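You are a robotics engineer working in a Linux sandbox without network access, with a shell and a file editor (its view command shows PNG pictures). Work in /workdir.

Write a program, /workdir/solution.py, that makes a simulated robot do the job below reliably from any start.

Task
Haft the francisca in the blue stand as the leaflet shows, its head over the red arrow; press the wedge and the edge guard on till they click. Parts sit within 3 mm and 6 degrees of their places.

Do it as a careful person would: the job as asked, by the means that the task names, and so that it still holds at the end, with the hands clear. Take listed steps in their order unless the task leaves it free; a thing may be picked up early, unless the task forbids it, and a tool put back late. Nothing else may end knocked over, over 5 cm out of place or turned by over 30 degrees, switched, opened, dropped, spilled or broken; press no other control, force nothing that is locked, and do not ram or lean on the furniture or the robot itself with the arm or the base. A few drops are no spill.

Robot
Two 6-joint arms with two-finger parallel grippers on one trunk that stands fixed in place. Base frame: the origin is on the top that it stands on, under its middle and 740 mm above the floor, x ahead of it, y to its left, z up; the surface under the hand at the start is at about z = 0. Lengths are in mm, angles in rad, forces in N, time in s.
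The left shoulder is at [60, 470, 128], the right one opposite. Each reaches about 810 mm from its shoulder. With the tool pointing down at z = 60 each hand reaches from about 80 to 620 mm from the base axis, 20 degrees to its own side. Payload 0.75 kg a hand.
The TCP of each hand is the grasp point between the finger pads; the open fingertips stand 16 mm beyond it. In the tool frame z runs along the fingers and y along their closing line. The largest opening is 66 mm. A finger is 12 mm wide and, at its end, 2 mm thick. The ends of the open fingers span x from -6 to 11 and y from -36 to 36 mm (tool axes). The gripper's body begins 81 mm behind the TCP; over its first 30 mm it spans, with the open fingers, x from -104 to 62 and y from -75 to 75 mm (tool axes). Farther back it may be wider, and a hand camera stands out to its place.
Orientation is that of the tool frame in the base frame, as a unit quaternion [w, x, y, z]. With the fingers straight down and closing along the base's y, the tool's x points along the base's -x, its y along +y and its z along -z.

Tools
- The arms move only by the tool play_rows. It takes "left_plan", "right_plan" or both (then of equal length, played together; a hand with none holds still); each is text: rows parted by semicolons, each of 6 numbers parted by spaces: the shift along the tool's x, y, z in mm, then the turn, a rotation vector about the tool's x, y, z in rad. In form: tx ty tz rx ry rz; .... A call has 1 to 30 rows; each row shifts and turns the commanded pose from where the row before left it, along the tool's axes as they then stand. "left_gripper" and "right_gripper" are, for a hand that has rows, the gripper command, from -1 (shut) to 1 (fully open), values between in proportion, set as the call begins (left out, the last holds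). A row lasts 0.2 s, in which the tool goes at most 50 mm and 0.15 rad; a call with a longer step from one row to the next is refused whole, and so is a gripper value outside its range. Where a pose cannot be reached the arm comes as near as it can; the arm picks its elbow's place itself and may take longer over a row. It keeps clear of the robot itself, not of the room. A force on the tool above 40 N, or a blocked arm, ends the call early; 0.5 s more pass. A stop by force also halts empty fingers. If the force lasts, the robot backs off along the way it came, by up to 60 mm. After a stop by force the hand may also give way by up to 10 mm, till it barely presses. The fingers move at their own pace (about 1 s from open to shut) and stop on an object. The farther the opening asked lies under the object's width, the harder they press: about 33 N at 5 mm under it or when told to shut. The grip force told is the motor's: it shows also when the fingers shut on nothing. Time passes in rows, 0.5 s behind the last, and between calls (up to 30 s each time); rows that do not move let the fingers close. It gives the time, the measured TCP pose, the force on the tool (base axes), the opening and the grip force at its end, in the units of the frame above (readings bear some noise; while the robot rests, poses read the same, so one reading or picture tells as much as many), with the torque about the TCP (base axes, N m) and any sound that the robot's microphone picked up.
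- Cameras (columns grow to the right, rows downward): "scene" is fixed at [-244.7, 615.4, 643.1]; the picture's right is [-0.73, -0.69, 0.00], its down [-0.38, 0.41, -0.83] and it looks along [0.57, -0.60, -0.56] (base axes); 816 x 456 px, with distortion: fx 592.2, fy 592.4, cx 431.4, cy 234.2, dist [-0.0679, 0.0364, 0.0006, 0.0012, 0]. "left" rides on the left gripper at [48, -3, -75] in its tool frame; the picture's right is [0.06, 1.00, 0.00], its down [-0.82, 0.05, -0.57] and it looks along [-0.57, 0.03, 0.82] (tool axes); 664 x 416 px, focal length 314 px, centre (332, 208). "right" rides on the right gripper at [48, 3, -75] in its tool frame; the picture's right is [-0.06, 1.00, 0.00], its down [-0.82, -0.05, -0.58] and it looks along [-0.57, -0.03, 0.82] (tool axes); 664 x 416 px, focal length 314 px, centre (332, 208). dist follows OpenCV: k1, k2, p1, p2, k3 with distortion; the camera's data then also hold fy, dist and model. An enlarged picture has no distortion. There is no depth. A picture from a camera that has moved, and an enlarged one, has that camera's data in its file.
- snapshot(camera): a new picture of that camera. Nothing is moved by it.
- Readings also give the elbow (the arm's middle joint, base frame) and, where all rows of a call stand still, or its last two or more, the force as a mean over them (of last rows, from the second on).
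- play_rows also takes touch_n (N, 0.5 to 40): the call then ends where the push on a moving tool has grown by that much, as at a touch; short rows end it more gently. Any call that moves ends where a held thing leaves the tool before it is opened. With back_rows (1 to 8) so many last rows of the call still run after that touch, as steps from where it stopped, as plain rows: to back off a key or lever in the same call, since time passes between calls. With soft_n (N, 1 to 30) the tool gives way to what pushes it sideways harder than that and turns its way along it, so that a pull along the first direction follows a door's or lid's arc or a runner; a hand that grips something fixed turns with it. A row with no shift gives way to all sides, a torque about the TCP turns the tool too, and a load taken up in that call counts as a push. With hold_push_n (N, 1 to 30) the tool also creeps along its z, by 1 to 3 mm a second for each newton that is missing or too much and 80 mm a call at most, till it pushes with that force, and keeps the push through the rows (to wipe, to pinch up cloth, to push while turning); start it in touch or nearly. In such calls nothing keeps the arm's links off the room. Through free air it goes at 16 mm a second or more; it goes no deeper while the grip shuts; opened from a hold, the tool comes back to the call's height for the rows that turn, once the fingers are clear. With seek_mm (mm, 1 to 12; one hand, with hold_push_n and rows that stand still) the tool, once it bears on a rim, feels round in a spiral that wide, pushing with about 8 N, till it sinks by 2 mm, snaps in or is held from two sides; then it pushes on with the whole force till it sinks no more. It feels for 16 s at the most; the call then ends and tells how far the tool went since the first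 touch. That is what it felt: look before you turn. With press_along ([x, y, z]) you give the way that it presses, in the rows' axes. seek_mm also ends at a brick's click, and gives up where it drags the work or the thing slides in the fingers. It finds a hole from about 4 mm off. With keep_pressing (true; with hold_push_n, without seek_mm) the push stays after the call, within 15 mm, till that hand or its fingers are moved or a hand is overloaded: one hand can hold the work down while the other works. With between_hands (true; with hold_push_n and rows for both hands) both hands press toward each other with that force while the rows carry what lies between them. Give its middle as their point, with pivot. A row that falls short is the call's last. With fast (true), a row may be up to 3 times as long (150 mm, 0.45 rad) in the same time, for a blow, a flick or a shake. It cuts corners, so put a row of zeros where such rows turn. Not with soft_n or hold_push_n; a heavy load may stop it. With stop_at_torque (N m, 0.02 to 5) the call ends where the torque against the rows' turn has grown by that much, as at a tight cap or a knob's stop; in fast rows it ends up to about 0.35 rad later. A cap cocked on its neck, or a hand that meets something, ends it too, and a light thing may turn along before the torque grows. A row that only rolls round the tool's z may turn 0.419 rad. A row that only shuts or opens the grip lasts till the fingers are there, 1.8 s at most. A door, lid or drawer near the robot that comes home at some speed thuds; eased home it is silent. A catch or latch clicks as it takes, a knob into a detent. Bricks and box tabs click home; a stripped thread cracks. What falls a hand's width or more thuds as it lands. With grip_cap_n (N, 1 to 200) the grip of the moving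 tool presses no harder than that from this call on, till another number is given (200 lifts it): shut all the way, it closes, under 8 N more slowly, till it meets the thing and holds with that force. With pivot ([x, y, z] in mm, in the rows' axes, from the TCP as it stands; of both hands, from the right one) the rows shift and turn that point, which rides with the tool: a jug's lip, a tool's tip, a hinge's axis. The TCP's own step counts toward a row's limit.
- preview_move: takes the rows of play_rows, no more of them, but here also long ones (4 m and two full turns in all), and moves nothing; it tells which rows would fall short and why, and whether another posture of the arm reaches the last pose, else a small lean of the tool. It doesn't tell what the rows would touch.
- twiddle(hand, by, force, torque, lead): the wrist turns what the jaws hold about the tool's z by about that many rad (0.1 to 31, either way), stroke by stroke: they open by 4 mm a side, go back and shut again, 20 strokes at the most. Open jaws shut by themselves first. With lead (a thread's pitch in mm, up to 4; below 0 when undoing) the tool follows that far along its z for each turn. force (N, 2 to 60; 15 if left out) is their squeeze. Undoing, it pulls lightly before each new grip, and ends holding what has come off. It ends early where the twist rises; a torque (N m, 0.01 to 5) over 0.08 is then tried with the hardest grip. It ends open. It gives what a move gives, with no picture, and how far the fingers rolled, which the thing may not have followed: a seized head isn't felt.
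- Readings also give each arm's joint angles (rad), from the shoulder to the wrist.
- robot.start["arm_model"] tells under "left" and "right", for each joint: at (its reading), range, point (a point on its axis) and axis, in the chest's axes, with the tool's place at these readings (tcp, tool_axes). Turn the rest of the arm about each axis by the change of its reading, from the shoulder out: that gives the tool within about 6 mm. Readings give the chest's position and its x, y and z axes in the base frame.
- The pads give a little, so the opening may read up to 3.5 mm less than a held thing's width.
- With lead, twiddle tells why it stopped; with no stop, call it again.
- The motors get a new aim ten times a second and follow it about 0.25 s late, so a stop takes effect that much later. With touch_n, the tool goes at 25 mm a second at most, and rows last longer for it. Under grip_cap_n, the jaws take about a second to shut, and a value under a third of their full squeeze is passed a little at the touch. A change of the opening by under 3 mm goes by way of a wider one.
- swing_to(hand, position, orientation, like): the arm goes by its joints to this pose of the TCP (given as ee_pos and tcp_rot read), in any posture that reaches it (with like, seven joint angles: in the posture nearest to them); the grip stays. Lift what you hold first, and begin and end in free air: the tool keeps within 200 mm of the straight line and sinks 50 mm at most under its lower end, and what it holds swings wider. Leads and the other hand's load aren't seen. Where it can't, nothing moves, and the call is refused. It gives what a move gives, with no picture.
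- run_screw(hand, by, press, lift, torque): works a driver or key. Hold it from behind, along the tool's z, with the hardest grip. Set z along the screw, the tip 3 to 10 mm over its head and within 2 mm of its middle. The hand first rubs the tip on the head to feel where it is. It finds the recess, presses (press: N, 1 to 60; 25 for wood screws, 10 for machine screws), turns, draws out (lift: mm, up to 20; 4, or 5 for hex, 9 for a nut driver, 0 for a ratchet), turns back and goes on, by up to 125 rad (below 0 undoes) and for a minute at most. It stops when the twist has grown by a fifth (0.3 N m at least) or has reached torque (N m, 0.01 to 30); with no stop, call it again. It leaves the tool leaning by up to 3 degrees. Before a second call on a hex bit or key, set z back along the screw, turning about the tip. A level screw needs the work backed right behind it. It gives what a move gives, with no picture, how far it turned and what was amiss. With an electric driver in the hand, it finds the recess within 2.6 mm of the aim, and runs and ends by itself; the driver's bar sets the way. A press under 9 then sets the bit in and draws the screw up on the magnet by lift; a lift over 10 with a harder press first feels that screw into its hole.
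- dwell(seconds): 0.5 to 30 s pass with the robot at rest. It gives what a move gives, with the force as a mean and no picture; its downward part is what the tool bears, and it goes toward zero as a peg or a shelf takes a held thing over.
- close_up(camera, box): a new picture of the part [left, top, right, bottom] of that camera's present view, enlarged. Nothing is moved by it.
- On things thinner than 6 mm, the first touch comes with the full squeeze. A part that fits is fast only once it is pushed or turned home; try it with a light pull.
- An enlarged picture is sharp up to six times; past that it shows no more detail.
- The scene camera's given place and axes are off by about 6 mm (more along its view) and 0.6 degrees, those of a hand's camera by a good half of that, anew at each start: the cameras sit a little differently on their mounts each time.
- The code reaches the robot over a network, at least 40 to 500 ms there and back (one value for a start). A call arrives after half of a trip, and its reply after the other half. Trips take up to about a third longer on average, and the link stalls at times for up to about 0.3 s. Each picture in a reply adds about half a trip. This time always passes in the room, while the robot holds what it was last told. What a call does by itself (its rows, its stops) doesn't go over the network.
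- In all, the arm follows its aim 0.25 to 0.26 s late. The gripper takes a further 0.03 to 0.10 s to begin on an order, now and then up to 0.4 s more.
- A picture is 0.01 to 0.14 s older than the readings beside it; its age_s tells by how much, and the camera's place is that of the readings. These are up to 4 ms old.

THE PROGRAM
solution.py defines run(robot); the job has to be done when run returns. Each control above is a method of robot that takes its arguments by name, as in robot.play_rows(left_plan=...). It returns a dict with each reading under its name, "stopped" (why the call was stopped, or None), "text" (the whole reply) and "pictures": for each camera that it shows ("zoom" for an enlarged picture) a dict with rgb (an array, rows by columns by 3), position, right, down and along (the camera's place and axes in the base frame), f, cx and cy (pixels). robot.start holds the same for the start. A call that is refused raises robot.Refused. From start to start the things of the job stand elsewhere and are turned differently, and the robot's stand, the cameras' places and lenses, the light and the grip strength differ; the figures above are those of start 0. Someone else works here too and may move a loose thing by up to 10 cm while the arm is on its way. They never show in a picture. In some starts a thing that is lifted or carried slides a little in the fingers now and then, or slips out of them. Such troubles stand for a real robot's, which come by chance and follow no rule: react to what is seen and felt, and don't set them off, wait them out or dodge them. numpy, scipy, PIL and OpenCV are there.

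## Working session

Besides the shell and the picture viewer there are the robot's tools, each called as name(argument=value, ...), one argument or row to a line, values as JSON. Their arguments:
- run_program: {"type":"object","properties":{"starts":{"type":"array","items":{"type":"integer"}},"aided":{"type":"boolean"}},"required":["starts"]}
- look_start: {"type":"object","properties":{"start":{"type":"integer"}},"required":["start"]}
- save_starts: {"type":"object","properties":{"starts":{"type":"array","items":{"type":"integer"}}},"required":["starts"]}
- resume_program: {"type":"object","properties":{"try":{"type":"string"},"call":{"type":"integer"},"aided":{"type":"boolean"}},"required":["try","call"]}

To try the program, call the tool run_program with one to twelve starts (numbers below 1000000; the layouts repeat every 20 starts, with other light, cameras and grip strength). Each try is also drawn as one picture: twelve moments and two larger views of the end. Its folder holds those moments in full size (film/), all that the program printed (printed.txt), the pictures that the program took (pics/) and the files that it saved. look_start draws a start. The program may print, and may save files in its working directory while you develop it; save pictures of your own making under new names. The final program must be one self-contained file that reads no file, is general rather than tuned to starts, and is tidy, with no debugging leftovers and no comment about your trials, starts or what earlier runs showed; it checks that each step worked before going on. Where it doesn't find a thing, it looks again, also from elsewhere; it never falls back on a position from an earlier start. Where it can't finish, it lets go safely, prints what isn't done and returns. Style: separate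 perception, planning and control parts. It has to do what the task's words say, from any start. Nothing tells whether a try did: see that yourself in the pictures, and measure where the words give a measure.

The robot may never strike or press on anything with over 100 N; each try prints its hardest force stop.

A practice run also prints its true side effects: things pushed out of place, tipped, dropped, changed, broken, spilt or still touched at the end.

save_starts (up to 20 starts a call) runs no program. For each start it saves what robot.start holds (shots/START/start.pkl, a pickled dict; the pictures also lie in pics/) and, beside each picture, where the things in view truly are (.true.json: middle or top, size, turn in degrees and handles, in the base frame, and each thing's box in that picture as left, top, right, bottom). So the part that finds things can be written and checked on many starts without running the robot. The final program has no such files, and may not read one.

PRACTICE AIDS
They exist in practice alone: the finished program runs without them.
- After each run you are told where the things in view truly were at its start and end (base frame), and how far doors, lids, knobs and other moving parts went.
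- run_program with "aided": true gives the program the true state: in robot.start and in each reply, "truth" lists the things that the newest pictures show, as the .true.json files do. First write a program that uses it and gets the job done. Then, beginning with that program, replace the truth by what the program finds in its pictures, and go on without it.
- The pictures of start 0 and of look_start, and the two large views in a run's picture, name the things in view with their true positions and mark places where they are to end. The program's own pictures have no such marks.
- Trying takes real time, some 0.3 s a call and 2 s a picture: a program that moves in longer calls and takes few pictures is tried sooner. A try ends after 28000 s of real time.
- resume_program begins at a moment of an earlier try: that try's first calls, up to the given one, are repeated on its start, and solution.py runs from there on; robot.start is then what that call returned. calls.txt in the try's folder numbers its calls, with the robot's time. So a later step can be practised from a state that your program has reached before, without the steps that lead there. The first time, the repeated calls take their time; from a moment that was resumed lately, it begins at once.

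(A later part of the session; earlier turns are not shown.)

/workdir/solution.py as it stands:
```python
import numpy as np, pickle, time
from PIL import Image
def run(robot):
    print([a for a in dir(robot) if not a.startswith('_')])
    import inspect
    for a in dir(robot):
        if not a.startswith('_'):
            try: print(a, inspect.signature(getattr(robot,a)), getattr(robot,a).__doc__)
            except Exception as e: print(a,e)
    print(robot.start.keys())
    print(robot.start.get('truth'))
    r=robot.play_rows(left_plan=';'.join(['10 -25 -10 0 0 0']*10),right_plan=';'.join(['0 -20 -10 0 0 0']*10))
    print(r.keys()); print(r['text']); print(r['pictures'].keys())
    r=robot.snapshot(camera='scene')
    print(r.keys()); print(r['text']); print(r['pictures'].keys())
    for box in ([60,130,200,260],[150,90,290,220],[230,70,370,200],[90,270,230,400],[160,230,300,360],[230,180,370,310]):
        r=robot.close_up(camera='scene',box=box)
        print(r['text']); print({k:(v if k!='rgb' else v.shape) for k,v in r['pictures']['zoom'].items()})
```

View /workdir/pics/a.png

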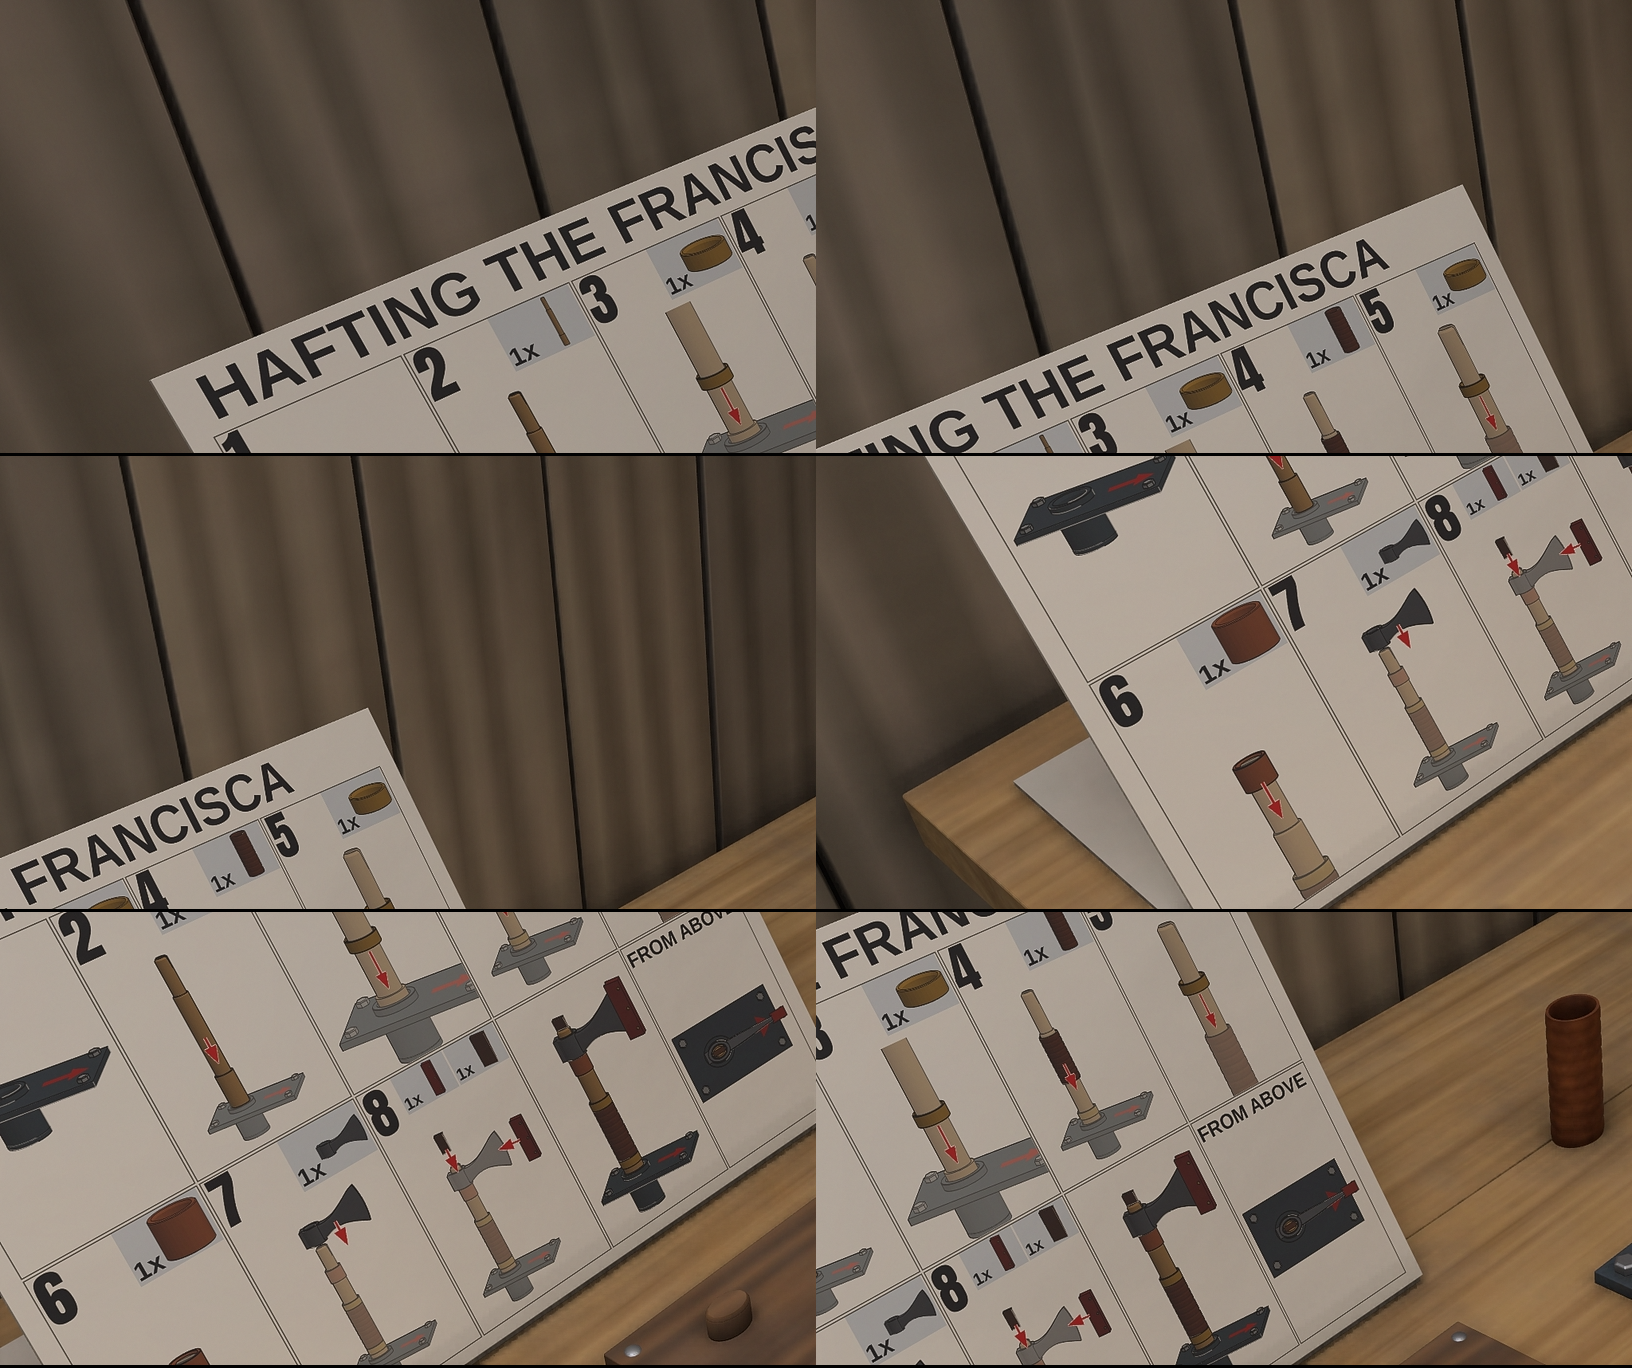

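View /workdir/runs/002_start17/film.png

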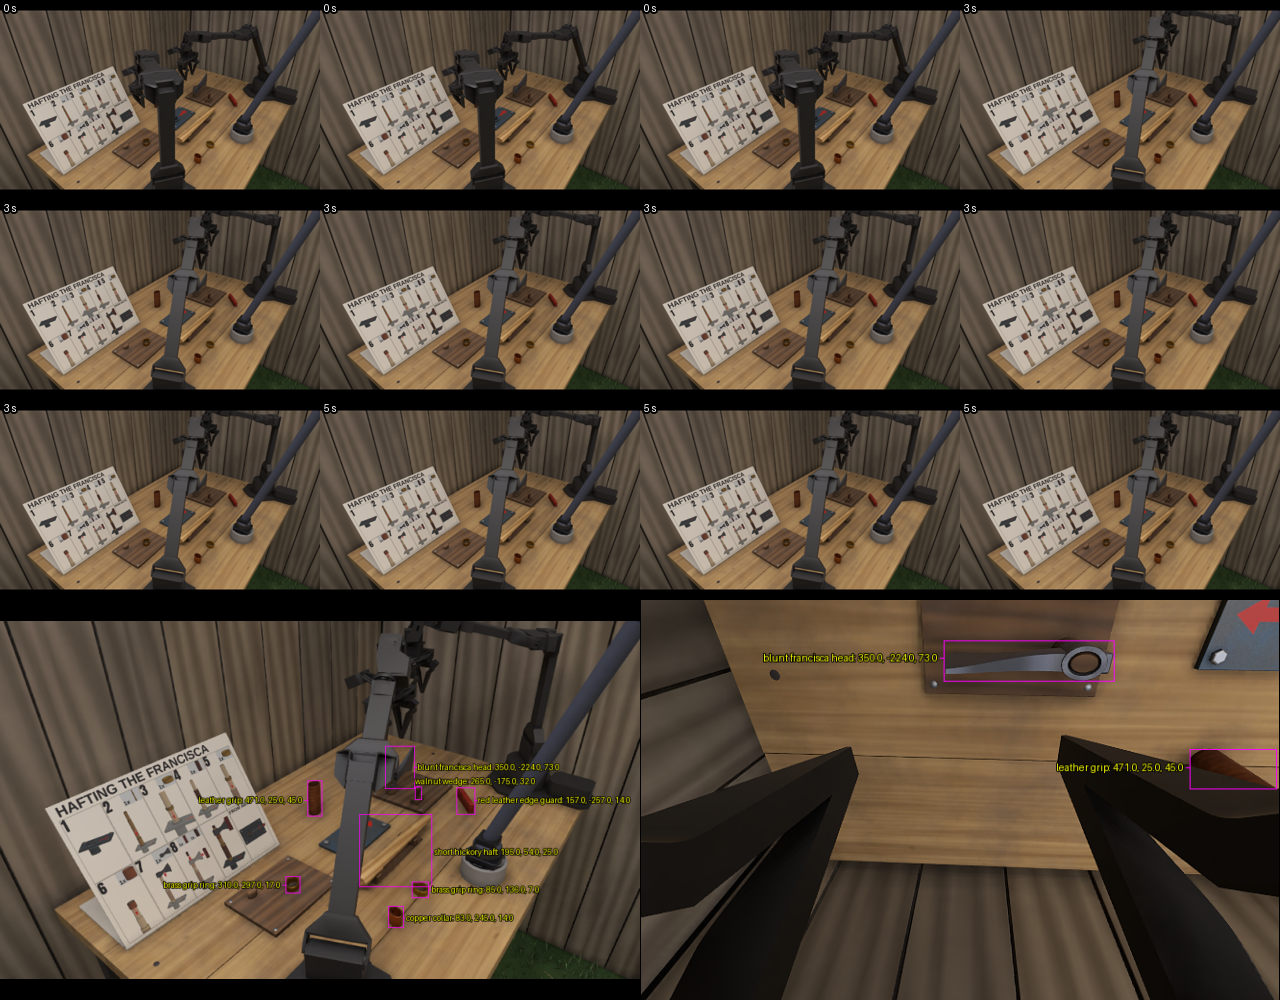

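```bash
mkdir -p /workdir/dev && cd /workdir/dev && cat > kin0.py <<'EOF'
import numpy as np
from scipy.spatial.transform import Rotation as Rot
def rv(v): return Rot.from_rotvec(np.asarray(v,float)).as_matrix()
def logR(R): return Rot.from_matrix(R).as_rotvec()
def q2R(q): return Rot.from_quat([q[1],q[2],q[3],q[0]]).as_matrix()
def R2q(R):
    x,y,z,w=Rot.from_matrix(R).as_quat(); return [float(w),float(x),float(y),float(z)]
def Rx(a): c,s=np.cos(a),np.sin(a); return np.array([[1,0,0],[0,c,-s],[0,s,c]])
def Ry(a): c,s=np.cos(a),np.sin(a); return np.array([[c,0,s],[0,1,0],[-s,0,c]])
def Rz(a): c,s=np.cos(a),np.sin(a); return np.array([[c,-s,0],[s,c,0],[0,0,1]])
SH={'left':np.array([60,470,128.]),'right':np.array([60,-470,128.])}
SG={'left':-1,'right':1}
LO=np.array([-3.054,-1.815,0.035,-3.054,-1.832,-3.054]);HI=np.array([3.054,1.221,3.106,3.054,2.199,3.054])
def fk(h,q):
    s=SG[h]
    R=Rz(s*q[0])@Ry(q[1]); p=SH[h]+R@[60,0,300]
    R=R@Ry(q[2]); p=p+R@[0,0,300]
    R=R@Rz(s*q[3])@Ry(q[4])@Rz(s*q[5])
    return p+R@[0,0,199.7],R
def ik(h,p,R):
    s=SG[h]; w=p-R[:,2]*199.7-SH[h]
    hd=np.arctan2(w[1],w[0]); r=np.hypot(w[0],w[1]); d=np.hypot(r,w[2]); a=np.hypot(60,300); b=300
    c=(d*d-a*a-b*b)/(2*a*b)
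    if abs(c)>1: return []
    e=np.arccos(c); a0=np.arctan2(60,300)
    q1=np.arctan2(r,w[2])-np.arctan2(b*np.sin(e),a+b*np.cos(e))-a0; q2=e+a0
    M=(Rz(hd)@Ry(q1+q2)).T@R
    out=[]
    for f in (1,-1):
        q4=f*np.arccos(np.clip(M[2,2],-1,1)); q3=np.arctan2(f*M[1,2],f*M[0,2]); q5=np.arctan2(f*M[2,1],-f*M[2,0])
        q=np.array([s*hd,q1,q2,s*q3,q4,s*q5])
        if (q>=LO).all() and (q<=HI).all(): out.append(q)
    return out
def j6(j): return np.array([j[0],j[1],j[3],j[4],j[5],j[6]])
def j7(q): return [float(x) for x in (q[0],q[1],0,q[2],q[3],q[4],q[5])]
def tool(heading,pitch,roll=0):
    return Rz(np.radians(heading))@Ry(np.radians(90+pitch))@Rz(np.radians(roll))
EOF
cat > log0.py <<'EOF'
import pickle
class Log:
    def __init__(s,robot):
        s.r=robot; s.start=robot.start; s.Refused=robot.Refused; s.items=[('start',{},s.strip(robot.start))]
    def strip(s,d):
        d=dict(d); d['pictures']={c:{k:v for k,v in p.items() if k!='rgb'} for c,p in d.get('pictures',{}).items()}; return d
    def __getattr__(s,n):
        def f(**k):
            r=getattr(s.r,n)(**k); s.items.append((n,k,s.strip(r))); return r
        return f
    def save(s): pickle.dump(s.items,open('log.pkl','wb'))
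EOF
python3 -c "
from kin0 import *
import pickle
for s in range(5):
    d=pickle.load(open(f'../shots/{s}/start.pkl','rb'))
    for h in ('left','right'):
        q=j6(d[h+'_joint angles']); p,R=fk(h,q)
        print(np.round(p-d[h+'_ee_pos'],1), np.round(np.degrees(logR(R.T@q2R(d[h+'_tcp_rot']))),2), np.round(ik(h,p,R)[0]-q,4))
"
cat > e1.py <<'EOF'
import os
def run(robot):
    print(os.getcwd(), os.path.exists('/workdir/dev/kin0.py'))
    robot=Log(robot)
    try: main(robot)
    finally: robot.save()
def go(robot,h,p,R):
    q=ik(h,np.array(p,float),R)
    if not q: print('no ik',p); return
    try: r=robot.swing_to(hand=h,position=[float(x) for x in p],orientation=R2q(R),like=j7(q[0]))
    except robot.Refused as e: print('refused',e); return
    print(h,p,'->',np.round(np.array(r[h+'_ee_pos'])-p,1),np.round(np.degrees(logR(q2R(r[h+'_tcp_rot'])@R.T)),1),r['stopped'],r['clock'],r[h+'_force'],np.round(j6(r[h+'_joint angles'])-q[0],3))
    return r
def proj(c,p):
    d=np.array(p,float)-c['position']; z=d@c['along']; return c['cx']+c['f']*d@c['right']/z, c['cy']+c['f']*d@c['down']/z, z
def zoom(robot,cam,c,p,size):
    u,v,z=proj(c,p); H,W=c['rgb'].shape[:2]; w=max(size*c['f']/z,W/6)/2; hh=w*H/W
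    u=np.clip(u,w,W-w); v=np.clip(v,hh,H-hh)
    r=robot.close_up(camera=cam,box=[int(u-w),int(v-hh),int(u+w),int(v+hh)]); print(r['text'])
def main(robot):
    r=go(robot,'left',[330,330,300],tool(-30,80))
    r=go(robot,'right',[330,-400,300],tool(20,80))
    print(r['text'])
    c=robot.snapshot(camera='scene')['pictures']['scene']
    T={t['name']:t['centre'] for t in robot.start['truth']}
    hx,hy,_=T['short hickory haft']
    for p in ([hx,hy+110,25],[hx,hy,25],[hx,hy-110,25],[hx+105,hy+20,10],T['blunt francisca head'],T['walnut wedge'],T['red leather edge guard'],T['leather grip'],T['brass grip ring'],T['copper collar']):
        zoom(robot,'scene',c,p,100)
    zoom(robot,'scene',c,[330,-400,380],400)
EOF
cat kin0.py log0.py e1.py > ../solution.py
```

```text
[-0.5 -0.3 -0.2] [-0.05 -0.16  0.03] [ 0.  0. -0. -0.  0.  0.]
[ 0.4  0.6 -0.4] [ 0.05 -0.02  0.05] [-0. -0.  0.  0.  0. -0.]
[-0.1 -0.8  0.3] [-0.01 -0.05 -0.06] [ 0.  0. -0.  0.  0.  0.]
[-0.   0.6 -0.4] [ 0.03 -0.07  0.17] [ 0.  0.  0. -0.  0.  0.]
[ 0.2 -0.5  0.1] [-0.03 -0.08 -0.06] [-0. -0.  0.  0.  0. -0.]
[0.1 0.9 0.2] [ 0.05 -0.04  0.17] [ 0.  0. -0.  0.  0.  0.]
[-0.3 -0.5 -0.4] [-0.05 -0.03 -0.09] [ 0.  0. -0. -0.  0.  0.]
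[ 0.3  0.9 -0.2] [-0.01 -0.04  0.07] [-0.  0. -0.  0.  0. -0.]
[-0.3 -0.7 -0.8] [ 0.07 -0.19 -0.07] [ 0.  0. -0.  0.  0.  0.]
[ 0.4  0.1 -0.1] [ 0.06 -0.02  0.06] [ 0. -0.  0.  0.  0.  0.]
```

run_program(
  starts=[19,2],
  aided=true,
)

```text
start 19: the program ran to its end; ended at 7 s after 14 calls; force stops 0; side effects: none; picture: runs/003_start19/film.png
truly, at the start (base frame, mm): short hickory haft middle [245.0, 54.0, 25.0], turned 0.0 degrees; brass grip ring middle [529.0, -10.0, 7.0], turned 50.0 degrees; leather grip middle [322.0, 231.0, 55.0], turned -155.0 degrees; brass grip ring middle [139.0, 289.0, 7.0], turned -80.0 degrees; copper collar middle [187.0, 113.0, 14.0], turned 95.0 degrees; blunt francisca head middle [400.0, -224.0, 73.0], turned 91.0 degrees; walnut wedge middle [315.0, -175.0, 32.0], turned -90.0 degrees; red leather edge guard middle [246.0, -295.0, 8.0], turned 113.0 degrees; leaflet middle [546.0, 380.0, 133.0], turned -92.0 degrees
truly, at the end (base frame, mm): short hickory haft middle [245.0, 54.0, 25.0], turned 0.0 degrees; brass grip ring middle [529.0, -10.0, 7.0], turned 50.0 degrees; leather grip middle [322.0, 231.0, 55.0], turned -155.0 degrees; brass grip ring middle [139.0, 289.0, 7.0], turned -80.0 degrees; copper collar middle [187.0, 113.0, 14.0], turned 95.0 degrees; blunt francisca head middle [400.0, -224.0, 73.0], turned 91.0 degrees; walnut wedge middle [315.0, -175.0, 32.0], turned -90.0 degrees; red leather edge guard middle [246.0, -295.0, 8.0], turned 113.0 degrees; leaflet middle [546.0, 380.0, 133.0], turned -92.0 degrees
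/workdir/runs/003_start19 True
left [330, 330, 300] -> [ 1.5 -2.5 -5.9] [0.7 1.1 0.3] None 1.5 [5.8, -4.0, 4.5] [ 0.007  0.022 -0.002 -0.002  0.006  0.008]
right [330, -400, 300] -> [ 2.3  1.6 -3.9] [-0.3  1.1 -0.1] None 3.4 [5.9, 2.7, 6.0] [ 0.006  0.02  -0.006 -0.002  0.006  0.005]
clock: 3.4
left_ee_pos: [331.3, 327.7, 293.8]
left_tcp_rot: [0.073, 0.257, 0.963, -0.019]
left_force: [5.0, -4.2, 3.8]
left_moment: [-0.01, 0.09, 0.1]
left_gripper_width: 65.9
left_grasp_force: 0.0
left_joint angles: [0.478, -0.255, 0.0, 1.632, 0.007, 1.614, -0.042]
left_elbow: [42.9, 481.4, 431.4]
right_ee_pos: [332.3, -398.4, 296.1]
right_tcp_rot: [0.076, -0.172, 0.982, 0.014]
right_force: [5.9, 2.7, 6.0]
right_moment: [-0.02, -0.07, -0.16]
right_gripper_width: 66.0
right_grasp_force: 0.0
right_joint angles: [0.246, -0.335, 0.0, 1.696, 0.017, 1.627, -0.101]
right_elbow: [20.0, -481.0, 433.8]
chest position: [0.1, -0.1, 128.0]
chest axes: [[1.0, -0.0001, 0.0], [0.0001, 1.0, 0.0], [0.0, 0.0, 1.0]]
5.94 times; it has an f, cx and cy of its own
5.95 times; it has an f, cx and cy of its own
5.92 times; it has an f, cx and cy of its own
5.94 times; it has an f, cx and cy of its own
5.87 times; it has an f, cx and cy of its own
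5.87 times; it has an f, cx and cy of its own
5.75 times; it has an f, cx and cy of its own
5.94 times; it has an f, cx and cy of its own
5.90 times; it has an f, cx and cy of its own
5.94 times; it has an f, cx and cy of its own
2.09 times; it has an f, cx and cy of its own

start 2: the program ran to its end; ended at 4 s after 14 calls; force stops 0; side effects: none; picture: runs/003_start2/film.png
truly, at the start (base frame, mm): short hickory haft middle [195.0, 54.0, 25.0], turned 0.0 degrees; brass grip ring middle [213.0, 253.0, 7.0], turned 121.0 degrees; leather grip middle [319.0, 168.0, 19.0], turned -33.0 degrees; brass grip ring middle [254.0, 89.0, 12.0], turned -11.0 degrees; copper collar middle [267.0, 36.0, 22.0], turned 34.0 degrees; blunt francisca head middle [350.0, -224.0, 73.0], turned 91.0 degrees; walnut wedge middle [265.0, -175.0, 32.0], turned -90.0 degrees; red leather edge guard middle [147.0, -265.0, 14.0], turned 86.0 degrees; leaflet middle [517.0, 294.0, 133.0], turned -93.0 degrees
truly, at the end (base frame, mm): short hickory haft middle [195.0, 54.0, 25.0], turned 0.0 degrees; brass grip ring middle [213.0, 253.0, 7.0], turned 121.0 degrees; leather grip middle [319.0, 168.0, 19.0], turned -33.0 degrees; brass grip ring middle [254.0, 89.0, 12.0], turned -11.0 degrees; copper collar middle [267.0, 36.0, 22.0], turned 34.0 degrees; blunt francisca head middle [350.0, -224.0, 73.0], turned 91.0 degrees; walnut wedge middle [265.0, -175.0, 32.0], turned -90.0 degrees; red leather edge guard middle [147.0, -265.0, 14.0], turned 86.0 degrees; leaflet middle [517.0, 294.0, 133.0], turned -93.0 degrees
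/workdir/runs/003_start2 True
left [330, 330, 300] -> [ 1.1 -1.5 -5.8] [ 0.7  1.  -0.1] None 1.5 [5.6, -4.4, 5.1] [ 0.005  0.017  0.002 -0.004  0.003  0.003]
right [330, -400, 300] -> [ 2.8  1.3 -4.6] [-0.2  1.  -0.1] None 3.1 [6.4, 2.2, 3.9] [ 0.003  0.02  -0.002  0.     0.002  0.003]
clock: 3.1
left_ee_pos: [330.9, 328.4, 294.0]
left_tcp_rot: [0.074, 0.26, 0.963, -0.02]
left_force: [5.0, -4.1, 4.7]
left_moment: [0.07, 0.11, 0.08]
left_gripper_width: 65.9
left_grasp_force: 0.1
left_joint angles: [0.478, -0.258, 0.0, 1.635, 0.007, 1.613, -0.049]
left_elbow: [41.7, 481.2, 433.1]
right_ee_pos: [332.8, -398.7, 295.4]
right_tcp_rot: [0.077, -0.172, 0.982, 0.015]
right_force: [6.4, 2.2, 3.9]
right_moment: [-0.05, -0.12, -0.17]
right_gripper_width: 65.9
right_grasp_force: 0.1
right_joint angles: [0.243, -0.335, 0.0, 1.7, 0.019, 1.623, -0.103]
right_elbow: [21.5, -480.2, 429.9]
chest position: [-0.1, 0.0, 127.9]
chest axes: [[1.0, -0.0001, 0.0], [0.0001, 1.0, 0.0], [0.0, 0.0, 1.0]]
5.93 times; it has an f, cx and cy of its own
5.94 times; it has an f, cx and cy of its own
5.94 times; it has an f, cx and cy of its own
5.95 times; it has an f, cx and cy of its own
5.90 times; it has an f, cx and cy of its own
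5.91 times; it has an f, cx and cy of its own
5.82 times; it has an f, cx and cy of its own
5.94 times; it has an f, cx and cy of its own
5.94 times; it has an f, cx and cy of its own
5.95 times; it has an f, cx and cy of its own
2.04 times; it has an f, cx and cy of its own
```

```bash
cd /workdir/dev; cat > mont.py <<'EOF'
import sys,glob
from PIL import Image, ImageDraw
def mont(files,cols=2,scale=1.0,out='/workdir/pics/a.png',gamma=1.0):
    ims=[Image.open(f).convert('RGB') for f in files]
    w=int(max(i.width for i in ims)*scale);h=int(max(i.height for i in ims)*scale)
    W=Image.new('RGB',(w*cols,h*((len(ims)+cols-1)//cols)))
    for k,(i,f) in enumerate(zip(ims,files)):
        if gamma!=1: i=i.point(lambda v:int(255*(v/255)**gamma))
        i=i.resize((int(i.width*scale),int(i.height*scale)),Image.LANCZOS); ImageDraw.Draw(i).text((3,3),f.split('/')[-1],fill=(255,255,0))
        W.paste(i,(w*(k%cols),h*(k//cols)))
    W.save(out)
if __name__=='__main__':
    import argparse
    a=argparse.ArgumentParser(); a.add_argument('f',nargs='+'); a.add_argument('-c',type=int,default=2); a.add_argument('-s',type=float,default=1); a.add_argument('-g',type=float,default=1); a.add_argument('-o',default='a')
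    a=a.parse_args(); mont(a.f,a.c,a.s,f'/workdir/pics/{a.o}.png',a.g)
EOF
python3 mont.py ../runs/003_start19/pics/0{04,06,07,08,09,10}_zoom.png -g 0.7; python3 mont.py ../runs/003_start2/pics/0{04,07,08,10,11,14}_zoom.png -o b -g 0.7
```

```text
(no output)
```

View /workdir/pics/a.png

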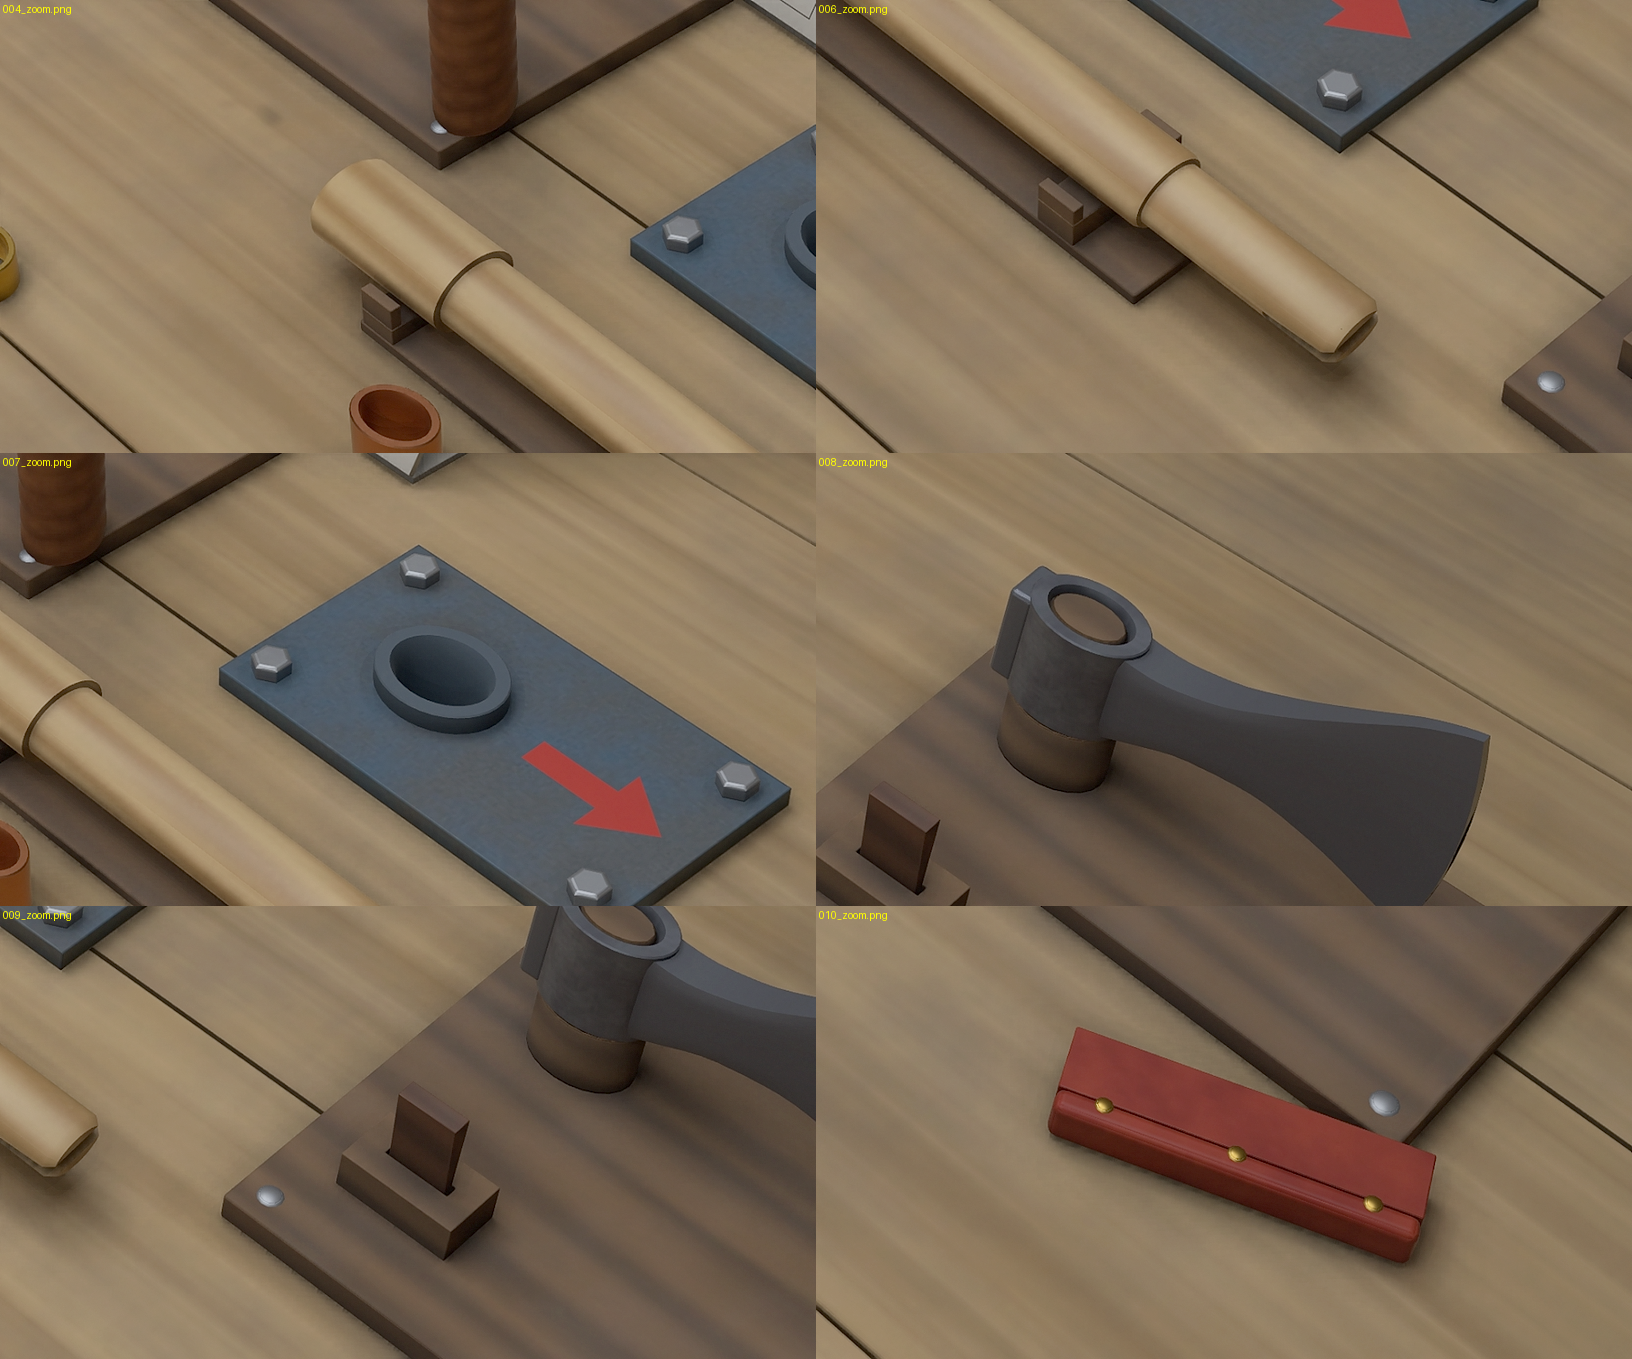

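View /workdir/pics/b.png

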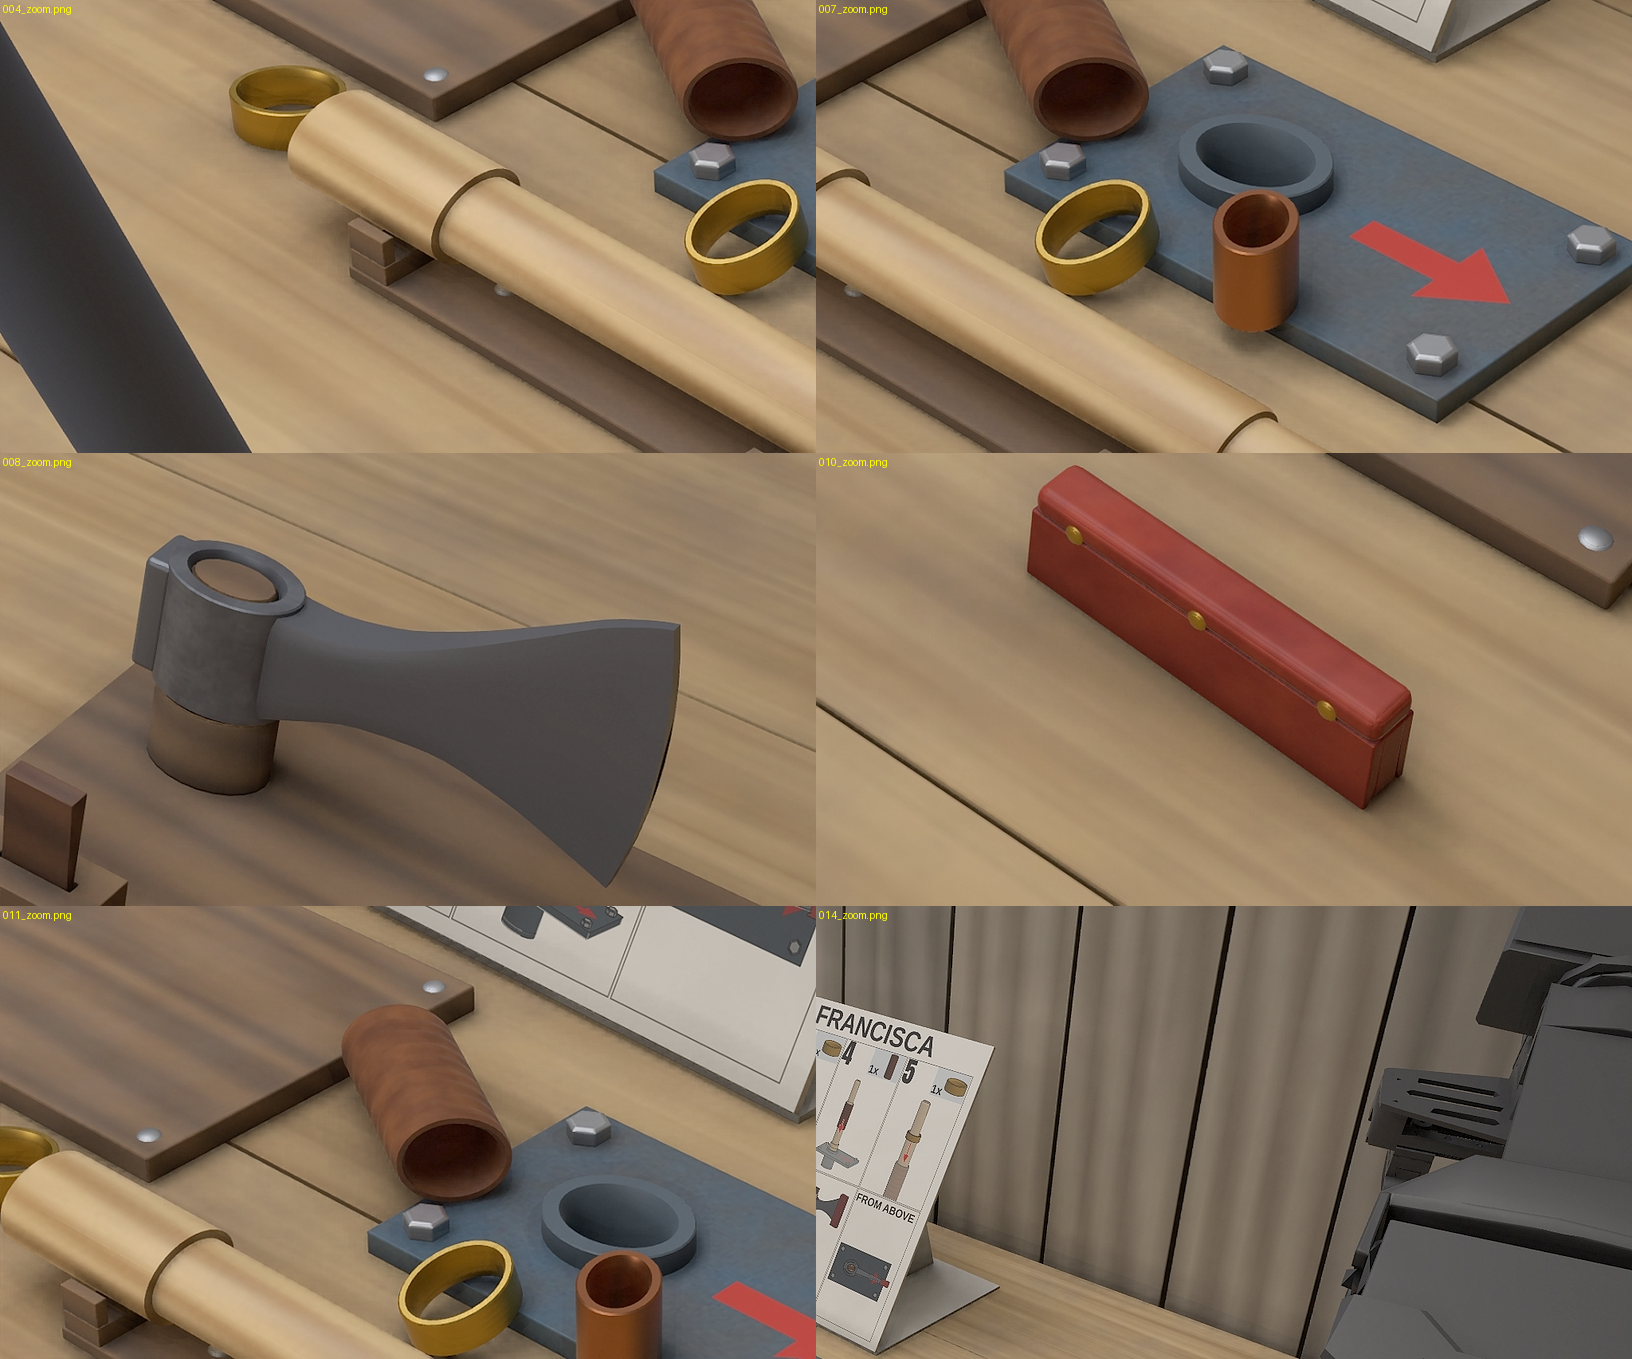

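```bash
cd /workdir/dev; python3 -m pip list 2>/dev/null | head -40; free -g | head -2; which gcc cc g++; cat > ex.py <<'EOF'
from kin0 import *
from log0 import Log
np.set_printoptions(suppress=True,linewidth=200)
class X:
    def __init__(s,robot):
        s.r=Log(robot); s.last=robot.start
        s.cmd={h:(np.array(robot.start[h+'_ee_pos']),q2R(robot.start[h+'_tcp_rot'])) for h in SH}
    def q(s,h): return j6(s.last[h+'_joint angles'])
    def play(s,h,poses,grip=None,**k):
        r=None
        for i in range(0,len(poses),30):
            rows=[]; p0,R0=s.cmd[h]
            for p,R in poses[i:i+30]:
                rows.append(' '.join('%.5f'%v for v in np.r_[R0.T@(p-p0),logR(R0.T@R)])); p0,R0=p,R
            a={h+'_plan':';'.join(rows)}
            if grip is not None: a[h+'_gripper']=grip
            r=s.r.play_rows(**a,**k); s.cmd[h]=(p0,R0); s.last=r
            if r['stopped']: break
        p,R=s.cmd[h]
        ex=[l for l in r['text'].split('\n') if not l.split(':')[0].endswith(('ee_pos','tcp_rot','force','moment','width','angles','elbow','position','axes','z of','clock'))]
        print(h,np.round(p),'->',np.round(np.array(r[h+'_ee_pos'])-p,1),np.round(np.degrees(logR(q2R(r[h+'_tcp_rot'])@R.T)),1),r['stopped'],r['clock'],r[h+'_force'],r[h+'_gripper_width'],ex)
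        return r
    def joint(s,h,p,R,sol=None,**k):
        p=np.array(p,float); q0=min(ik(h,*s.cmd[h]),key=lambda q:abs(q-s.q(h)).sum()); qs=ik(h,p,R)
        if not qs: print('no ik',p); return
        q1=min(qs,key=lambda q:abs(q-q0).sum()) if sol is None else qs[sol]
        for n in range(2,200):
            P=[fk(h,q0+(q1-q0)*i/n) for i in range(n+1)]
            if abs(q1-q0).max()/n<0.2 and all(np.linalg.norm(a[0]-b[0])<40 and np.linalg.norm(logR(a[1].T@b[1]))<0.14 for a,b in zip(P,P[1:])): break
        return s.play(h,P[1:],**k)
    def line(s,h,p,R=None,step=30,**k):
        p0,R0=s.cmd[h]; p=np.array(p,float); R=R0 if R is None else R; w=logR(R0.T@R)
        n=int(max(np.linalg.norm(p-p0)/step,np.linalg.norm(w)/0.14))+1
        return s.play(h,[(p0+(p-p0)*i/n,R0@rv(w*i/n)) for i in range(1,n+1)],**k)
    def snap(s,c): return s.r.snapshot(camera=c)['pictures'][c]
    def zoom(s,cam,c,p,size):
        u,v,z=proj(c,p); H,W=c['rgb'].shape[:2]; w=min(max(size*c['f']/z,W/6),W)/2; hh=w*H/W
        u=np.clip(u,w,W-w); v=np.clip(v,hh,H-hh)
        return s.r.close_up(camera=cam,box=[int(u-w),int(v-hh),int(u+w),int(v+hh)])['pictures']['zoom']
def proj(c,p):
    d=np.array(p,float)-c['position']; z=d@c['along']; return c['cx']+c['f']*d@c['right']/z, c['cy']+c['f']*d@c['down']/z, z
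def look(target,R,d,ang=21):
    a=np.radians(ang); return np.array(target,float)-R@(np.array([48,0,-75.])+d*np.array([-np.sin(a),0,np.cos(a)]))
EOF
cat > e2.py <<'EOF'
from ex import *
def main(robot):
    x=X(robot)
    try: go(x,robot)
    finally: x.r.save()
def go(x,robot):
    T={t['name']:t['centre'] for t in robot.start['truth']}
    hx,hy,_=T['short hickory haft']; S=np.array([hx+105,hy+46-25,8.])
    park={'left':([200,400,280],tool(-30,80)),'right':([250,-400,280],tool(20,80))}
    for h in SH: x.joint(h,*park[h])
    x.snap('scene')
    rng=np.random.default_rng(1)
    for h in SH:
        n=0
        while n<22:
            R=tool(SG[h]*rng.uniform(0,120),rng.uniform(35,105),rng.choice([0,0,1])*rng.uniform(-130,130))
            p=look(S,R,rng.uniform(200,380))
            qs=ik(h,p,R)
            if not qs or p[2]<140 or qs[0][4]<0.3: continue
            w=p-R[:,2]*200
            if (p[2]<330 and max(p[0],w[0])>330) or min(p[0],w[0])<110: continue
            x.joint(h,p,R,sol=0); x.snap(h); n+=1
        x.joint(h,*park[h],sol=0)
EOF
cat > mk.sh <<'EOF'
#!/bin/bash
cat > /workdir/solution.py <<EOT
import sys
sys.path.insert(0,'/workdir/dev')
def run(robot):
    import $1
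    $1.main(robot)
EOT
EOF
chmod +x mk.sh; ./mk.sh e2
```

```text
               total        used        free      shared  buff/cache   available
Mem:               3           0           3           0           0           3
which: no gcc in (/usr/local/sbin:/usr/local/bin:/usr/sbin:/usr/bin:/sbin:/bin)
which: no cc in (/usr/local/sbin:/usr/local/bin:/usr/sbin:/usr/bin:/sbin:/bin)
which: no g++ in (/usr/local/sbin:/usr/local/bin:/usr/sbin:/usr/bin:/sbin:/bin)
```

run_program(
  starts=[17],
  aided=true,
)

```text
start 17: the program ran to its end; ended at 135 s after 94 calls; force stops 0; side effects: none; picture: runs/004_start17/film.png
truly, at the start (base frame, mm): short hickory haft middle [195.0, 54.0, 25.0], turned 0.0 degrees; brass grip ring middle [85.0, 136.0, 7.0], turned 163.0 degrees; leather grip middle [471.0, 25.0, 45.0], turned -91.0 degrees; brass grip ring middle [310.0, 297.0, 17.0], turned -62.0 degrees; copper collar middle [83.0, 245.0, 14.0], turned -19.0 degrees; blunt francisca head middle [350.0, -224.0, 73.0], turned 91.0 degrees; walnut wedge middle [265.0, -175.0, 32.0], turned -90.0 degrees; red leather edge guard middle [157.0, -257.0, 14.0], turned 134.0 degrees; leaflet middle [542.0, 405.0, 133.0], turned -91.0 degrees
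truly, at the end (base frame, mm): short hickory haft middle [195.0, 54.0, 25.0], turned 0.0 degrees; leather grip middle [471.0, 25.0, 45.0], turned -91.0 degrees; brass grip ring middle [310.0, 297.0, 17.0], turned -62.0 degrees; blunt francisca head middle [350.0, -224.0, 73.0], turned 91.0 degrees; walnut wedge middle [265.0, -175.0, 32.0], turned -90.0 degrees; red leather edge guard middle [157.0, -257.0, 14.0], turned 134.0 degrees; leaflet middle [542.0, 405.0, 133.0], turned -91.0 degrees
44. 113. 249.] -> [-1.   0.  -4.4] [ 0.8 -0.4  0.4] None 59.8 [-3.8, 5.2, -5.4] 66.3 []
left [287. 116. 226.] -> [-3.6  0.   0.3] [ 0.5 -0.1  0.4] None 61.7 [-6.7, 8.8, -5.3] 66.3 []
left [200. 400. 280.] -> [ 1.  -0.2  1.4] [-0.3 -0.6 -0.5] None 64.6 [0.6, -1.5, 4.3] 66.3 []
right [272.  15. 222.] -> [-0.1 -0.8  4.2] [-0.1 -0.2  0.1] None 68.2 [-3.7, -9.1, -3.6] 65.9 []
right [250. -43. 183.] -> [-1.5  3.6 -3.3] [-0.7 -0.2  0.5] None 70.3 [2.8, 9.6, 1.4] 65.9 []
right [320.   6. 179.] -> [-4.1 -0.7  2. ] [-0.2 -0.   0.1] None 73.0 [-7.3, -11.6, -5.5] 65.9 []
right [ 248. -102.  142.] -> [-0.6  2.  -0.9] [-0.4 -0.2  1. ] None 75.8 [3.7, 7.0, 0.2] 65.9 []
right [230.  54. 182.] -> [ 2.1 -0.7  1.5] [-0.3 -0.2  0.5] None 78.9 [-4.5, -16.1, -5.5] 65.9 []
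right [256. -26. 191.] -> [-0.6  2.2 -4.7] [-0.6 -0.1 -0.3] None 81.2 [4.3, 11.4, 1.2] 65.9 []
right [220.  26. 241.] -> [ 0.6 -1.2  1. ] [-0.1 -0.4  0.5] None 83.1 [-3.7, -15.0, -6.8] 65.9 []
right [213. 108. 173.] -> [ 2.3 -0.6  0.2] [-0.2 -0.3 -0.4] None 87.4 [-1.6, -13.6, -3.2] 65.9 []
right [224.  15. 233.] -> [-2.4  2.7 -7.2] [-0.8 -0.4 -0.1] None 91.8 [3.8, 17.4, 6.1] 65.9 []
right [190. -51. 220.] -> [ 3.5  1.7 -1.5] [-0.5 -0.2 -0.7] None 93.5 [2.4, 8.5, 2.5] 65.9 []
right [270. -24. 272.] -> [-2.2 -0.1  1.9] [-0.1 -0.4 -0. ] None 95.5 [-7.1, -12.9, -8.3] 65.9 []
right [286.  40. 158.] -> [ 3.9 -2.1  2.3] [-0.1 -0.4  0.2] None 97.4 [0.0, -3.2, -0.1] 65.9 []
right [268.  24. 148.] -> [ 3.7  0.9 -8. ] [-1.1  0.1 -0.5] None 99.1 [5.3, 14.8, 2.3] 65.9 []
right [231. -74. 223.] -> [ 0.5  3.  -2.9] [-0.7 -0.4  0.7] None 100.8 [2.9, 8.5, 2.9] 65.9 []
right [293. -53. 176.] -> [-2.  -3.6 -0.6] [-0.4 -0.1  0.1] None 102.6 [-5.7, -7.8, -1.9] 65.9 []
right [262. -55. 220.] -> [ 1.2 -0.8 -2.8] [ 0.  -0.  -0.9] None 105.9 [3.4, 7.8, 1.3] 65.9 []
right [ 258. -121.  198.] -> [-1.5  0.5 -2.1] [-0.2 -0.6  1.1] None 109.2 [2.2, 5.5, -0.9] 65.9 []
right [204.  28. 198.] -> [-0.4 -2.  -0.1] [-0.2 -0.2  0.6] None 111.7 [-2.2, -12.2, -4.4] 65.9 []
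right [280.  38. 170.] -> [-1.9  0.   1.1] [-0.4 -0.5 -0.4] None 113.8 [-1.6, -5.1, -0.2] 65.9 []
right [322. -28. 187.] -> [-1.   2.5 -4. ] [-0.4  0.2  0.1] None 117.9 [5.7, 10.5, 1.2] 65.9 []
right [224.  96. 143.] -> [ 2.4 -0.4  1.3] [-0.3 -0.4  0.2] None 125.9 [-0.1, -1.6, 1.1] 65.9 []
right [320. -22. 250.] -> [-1.6  2.4 -7.2] [-1.1  0.4 -0.1] None 131.5 [-2.3, -3.0, -4.5] 65.9 []
right [ 250. -400.  280.] -> [0.3 1.6 1.1] [ 0.8 -0.1  1.1] None 134.8 [2.5, 2.0, 4.6] 65.9 []
```

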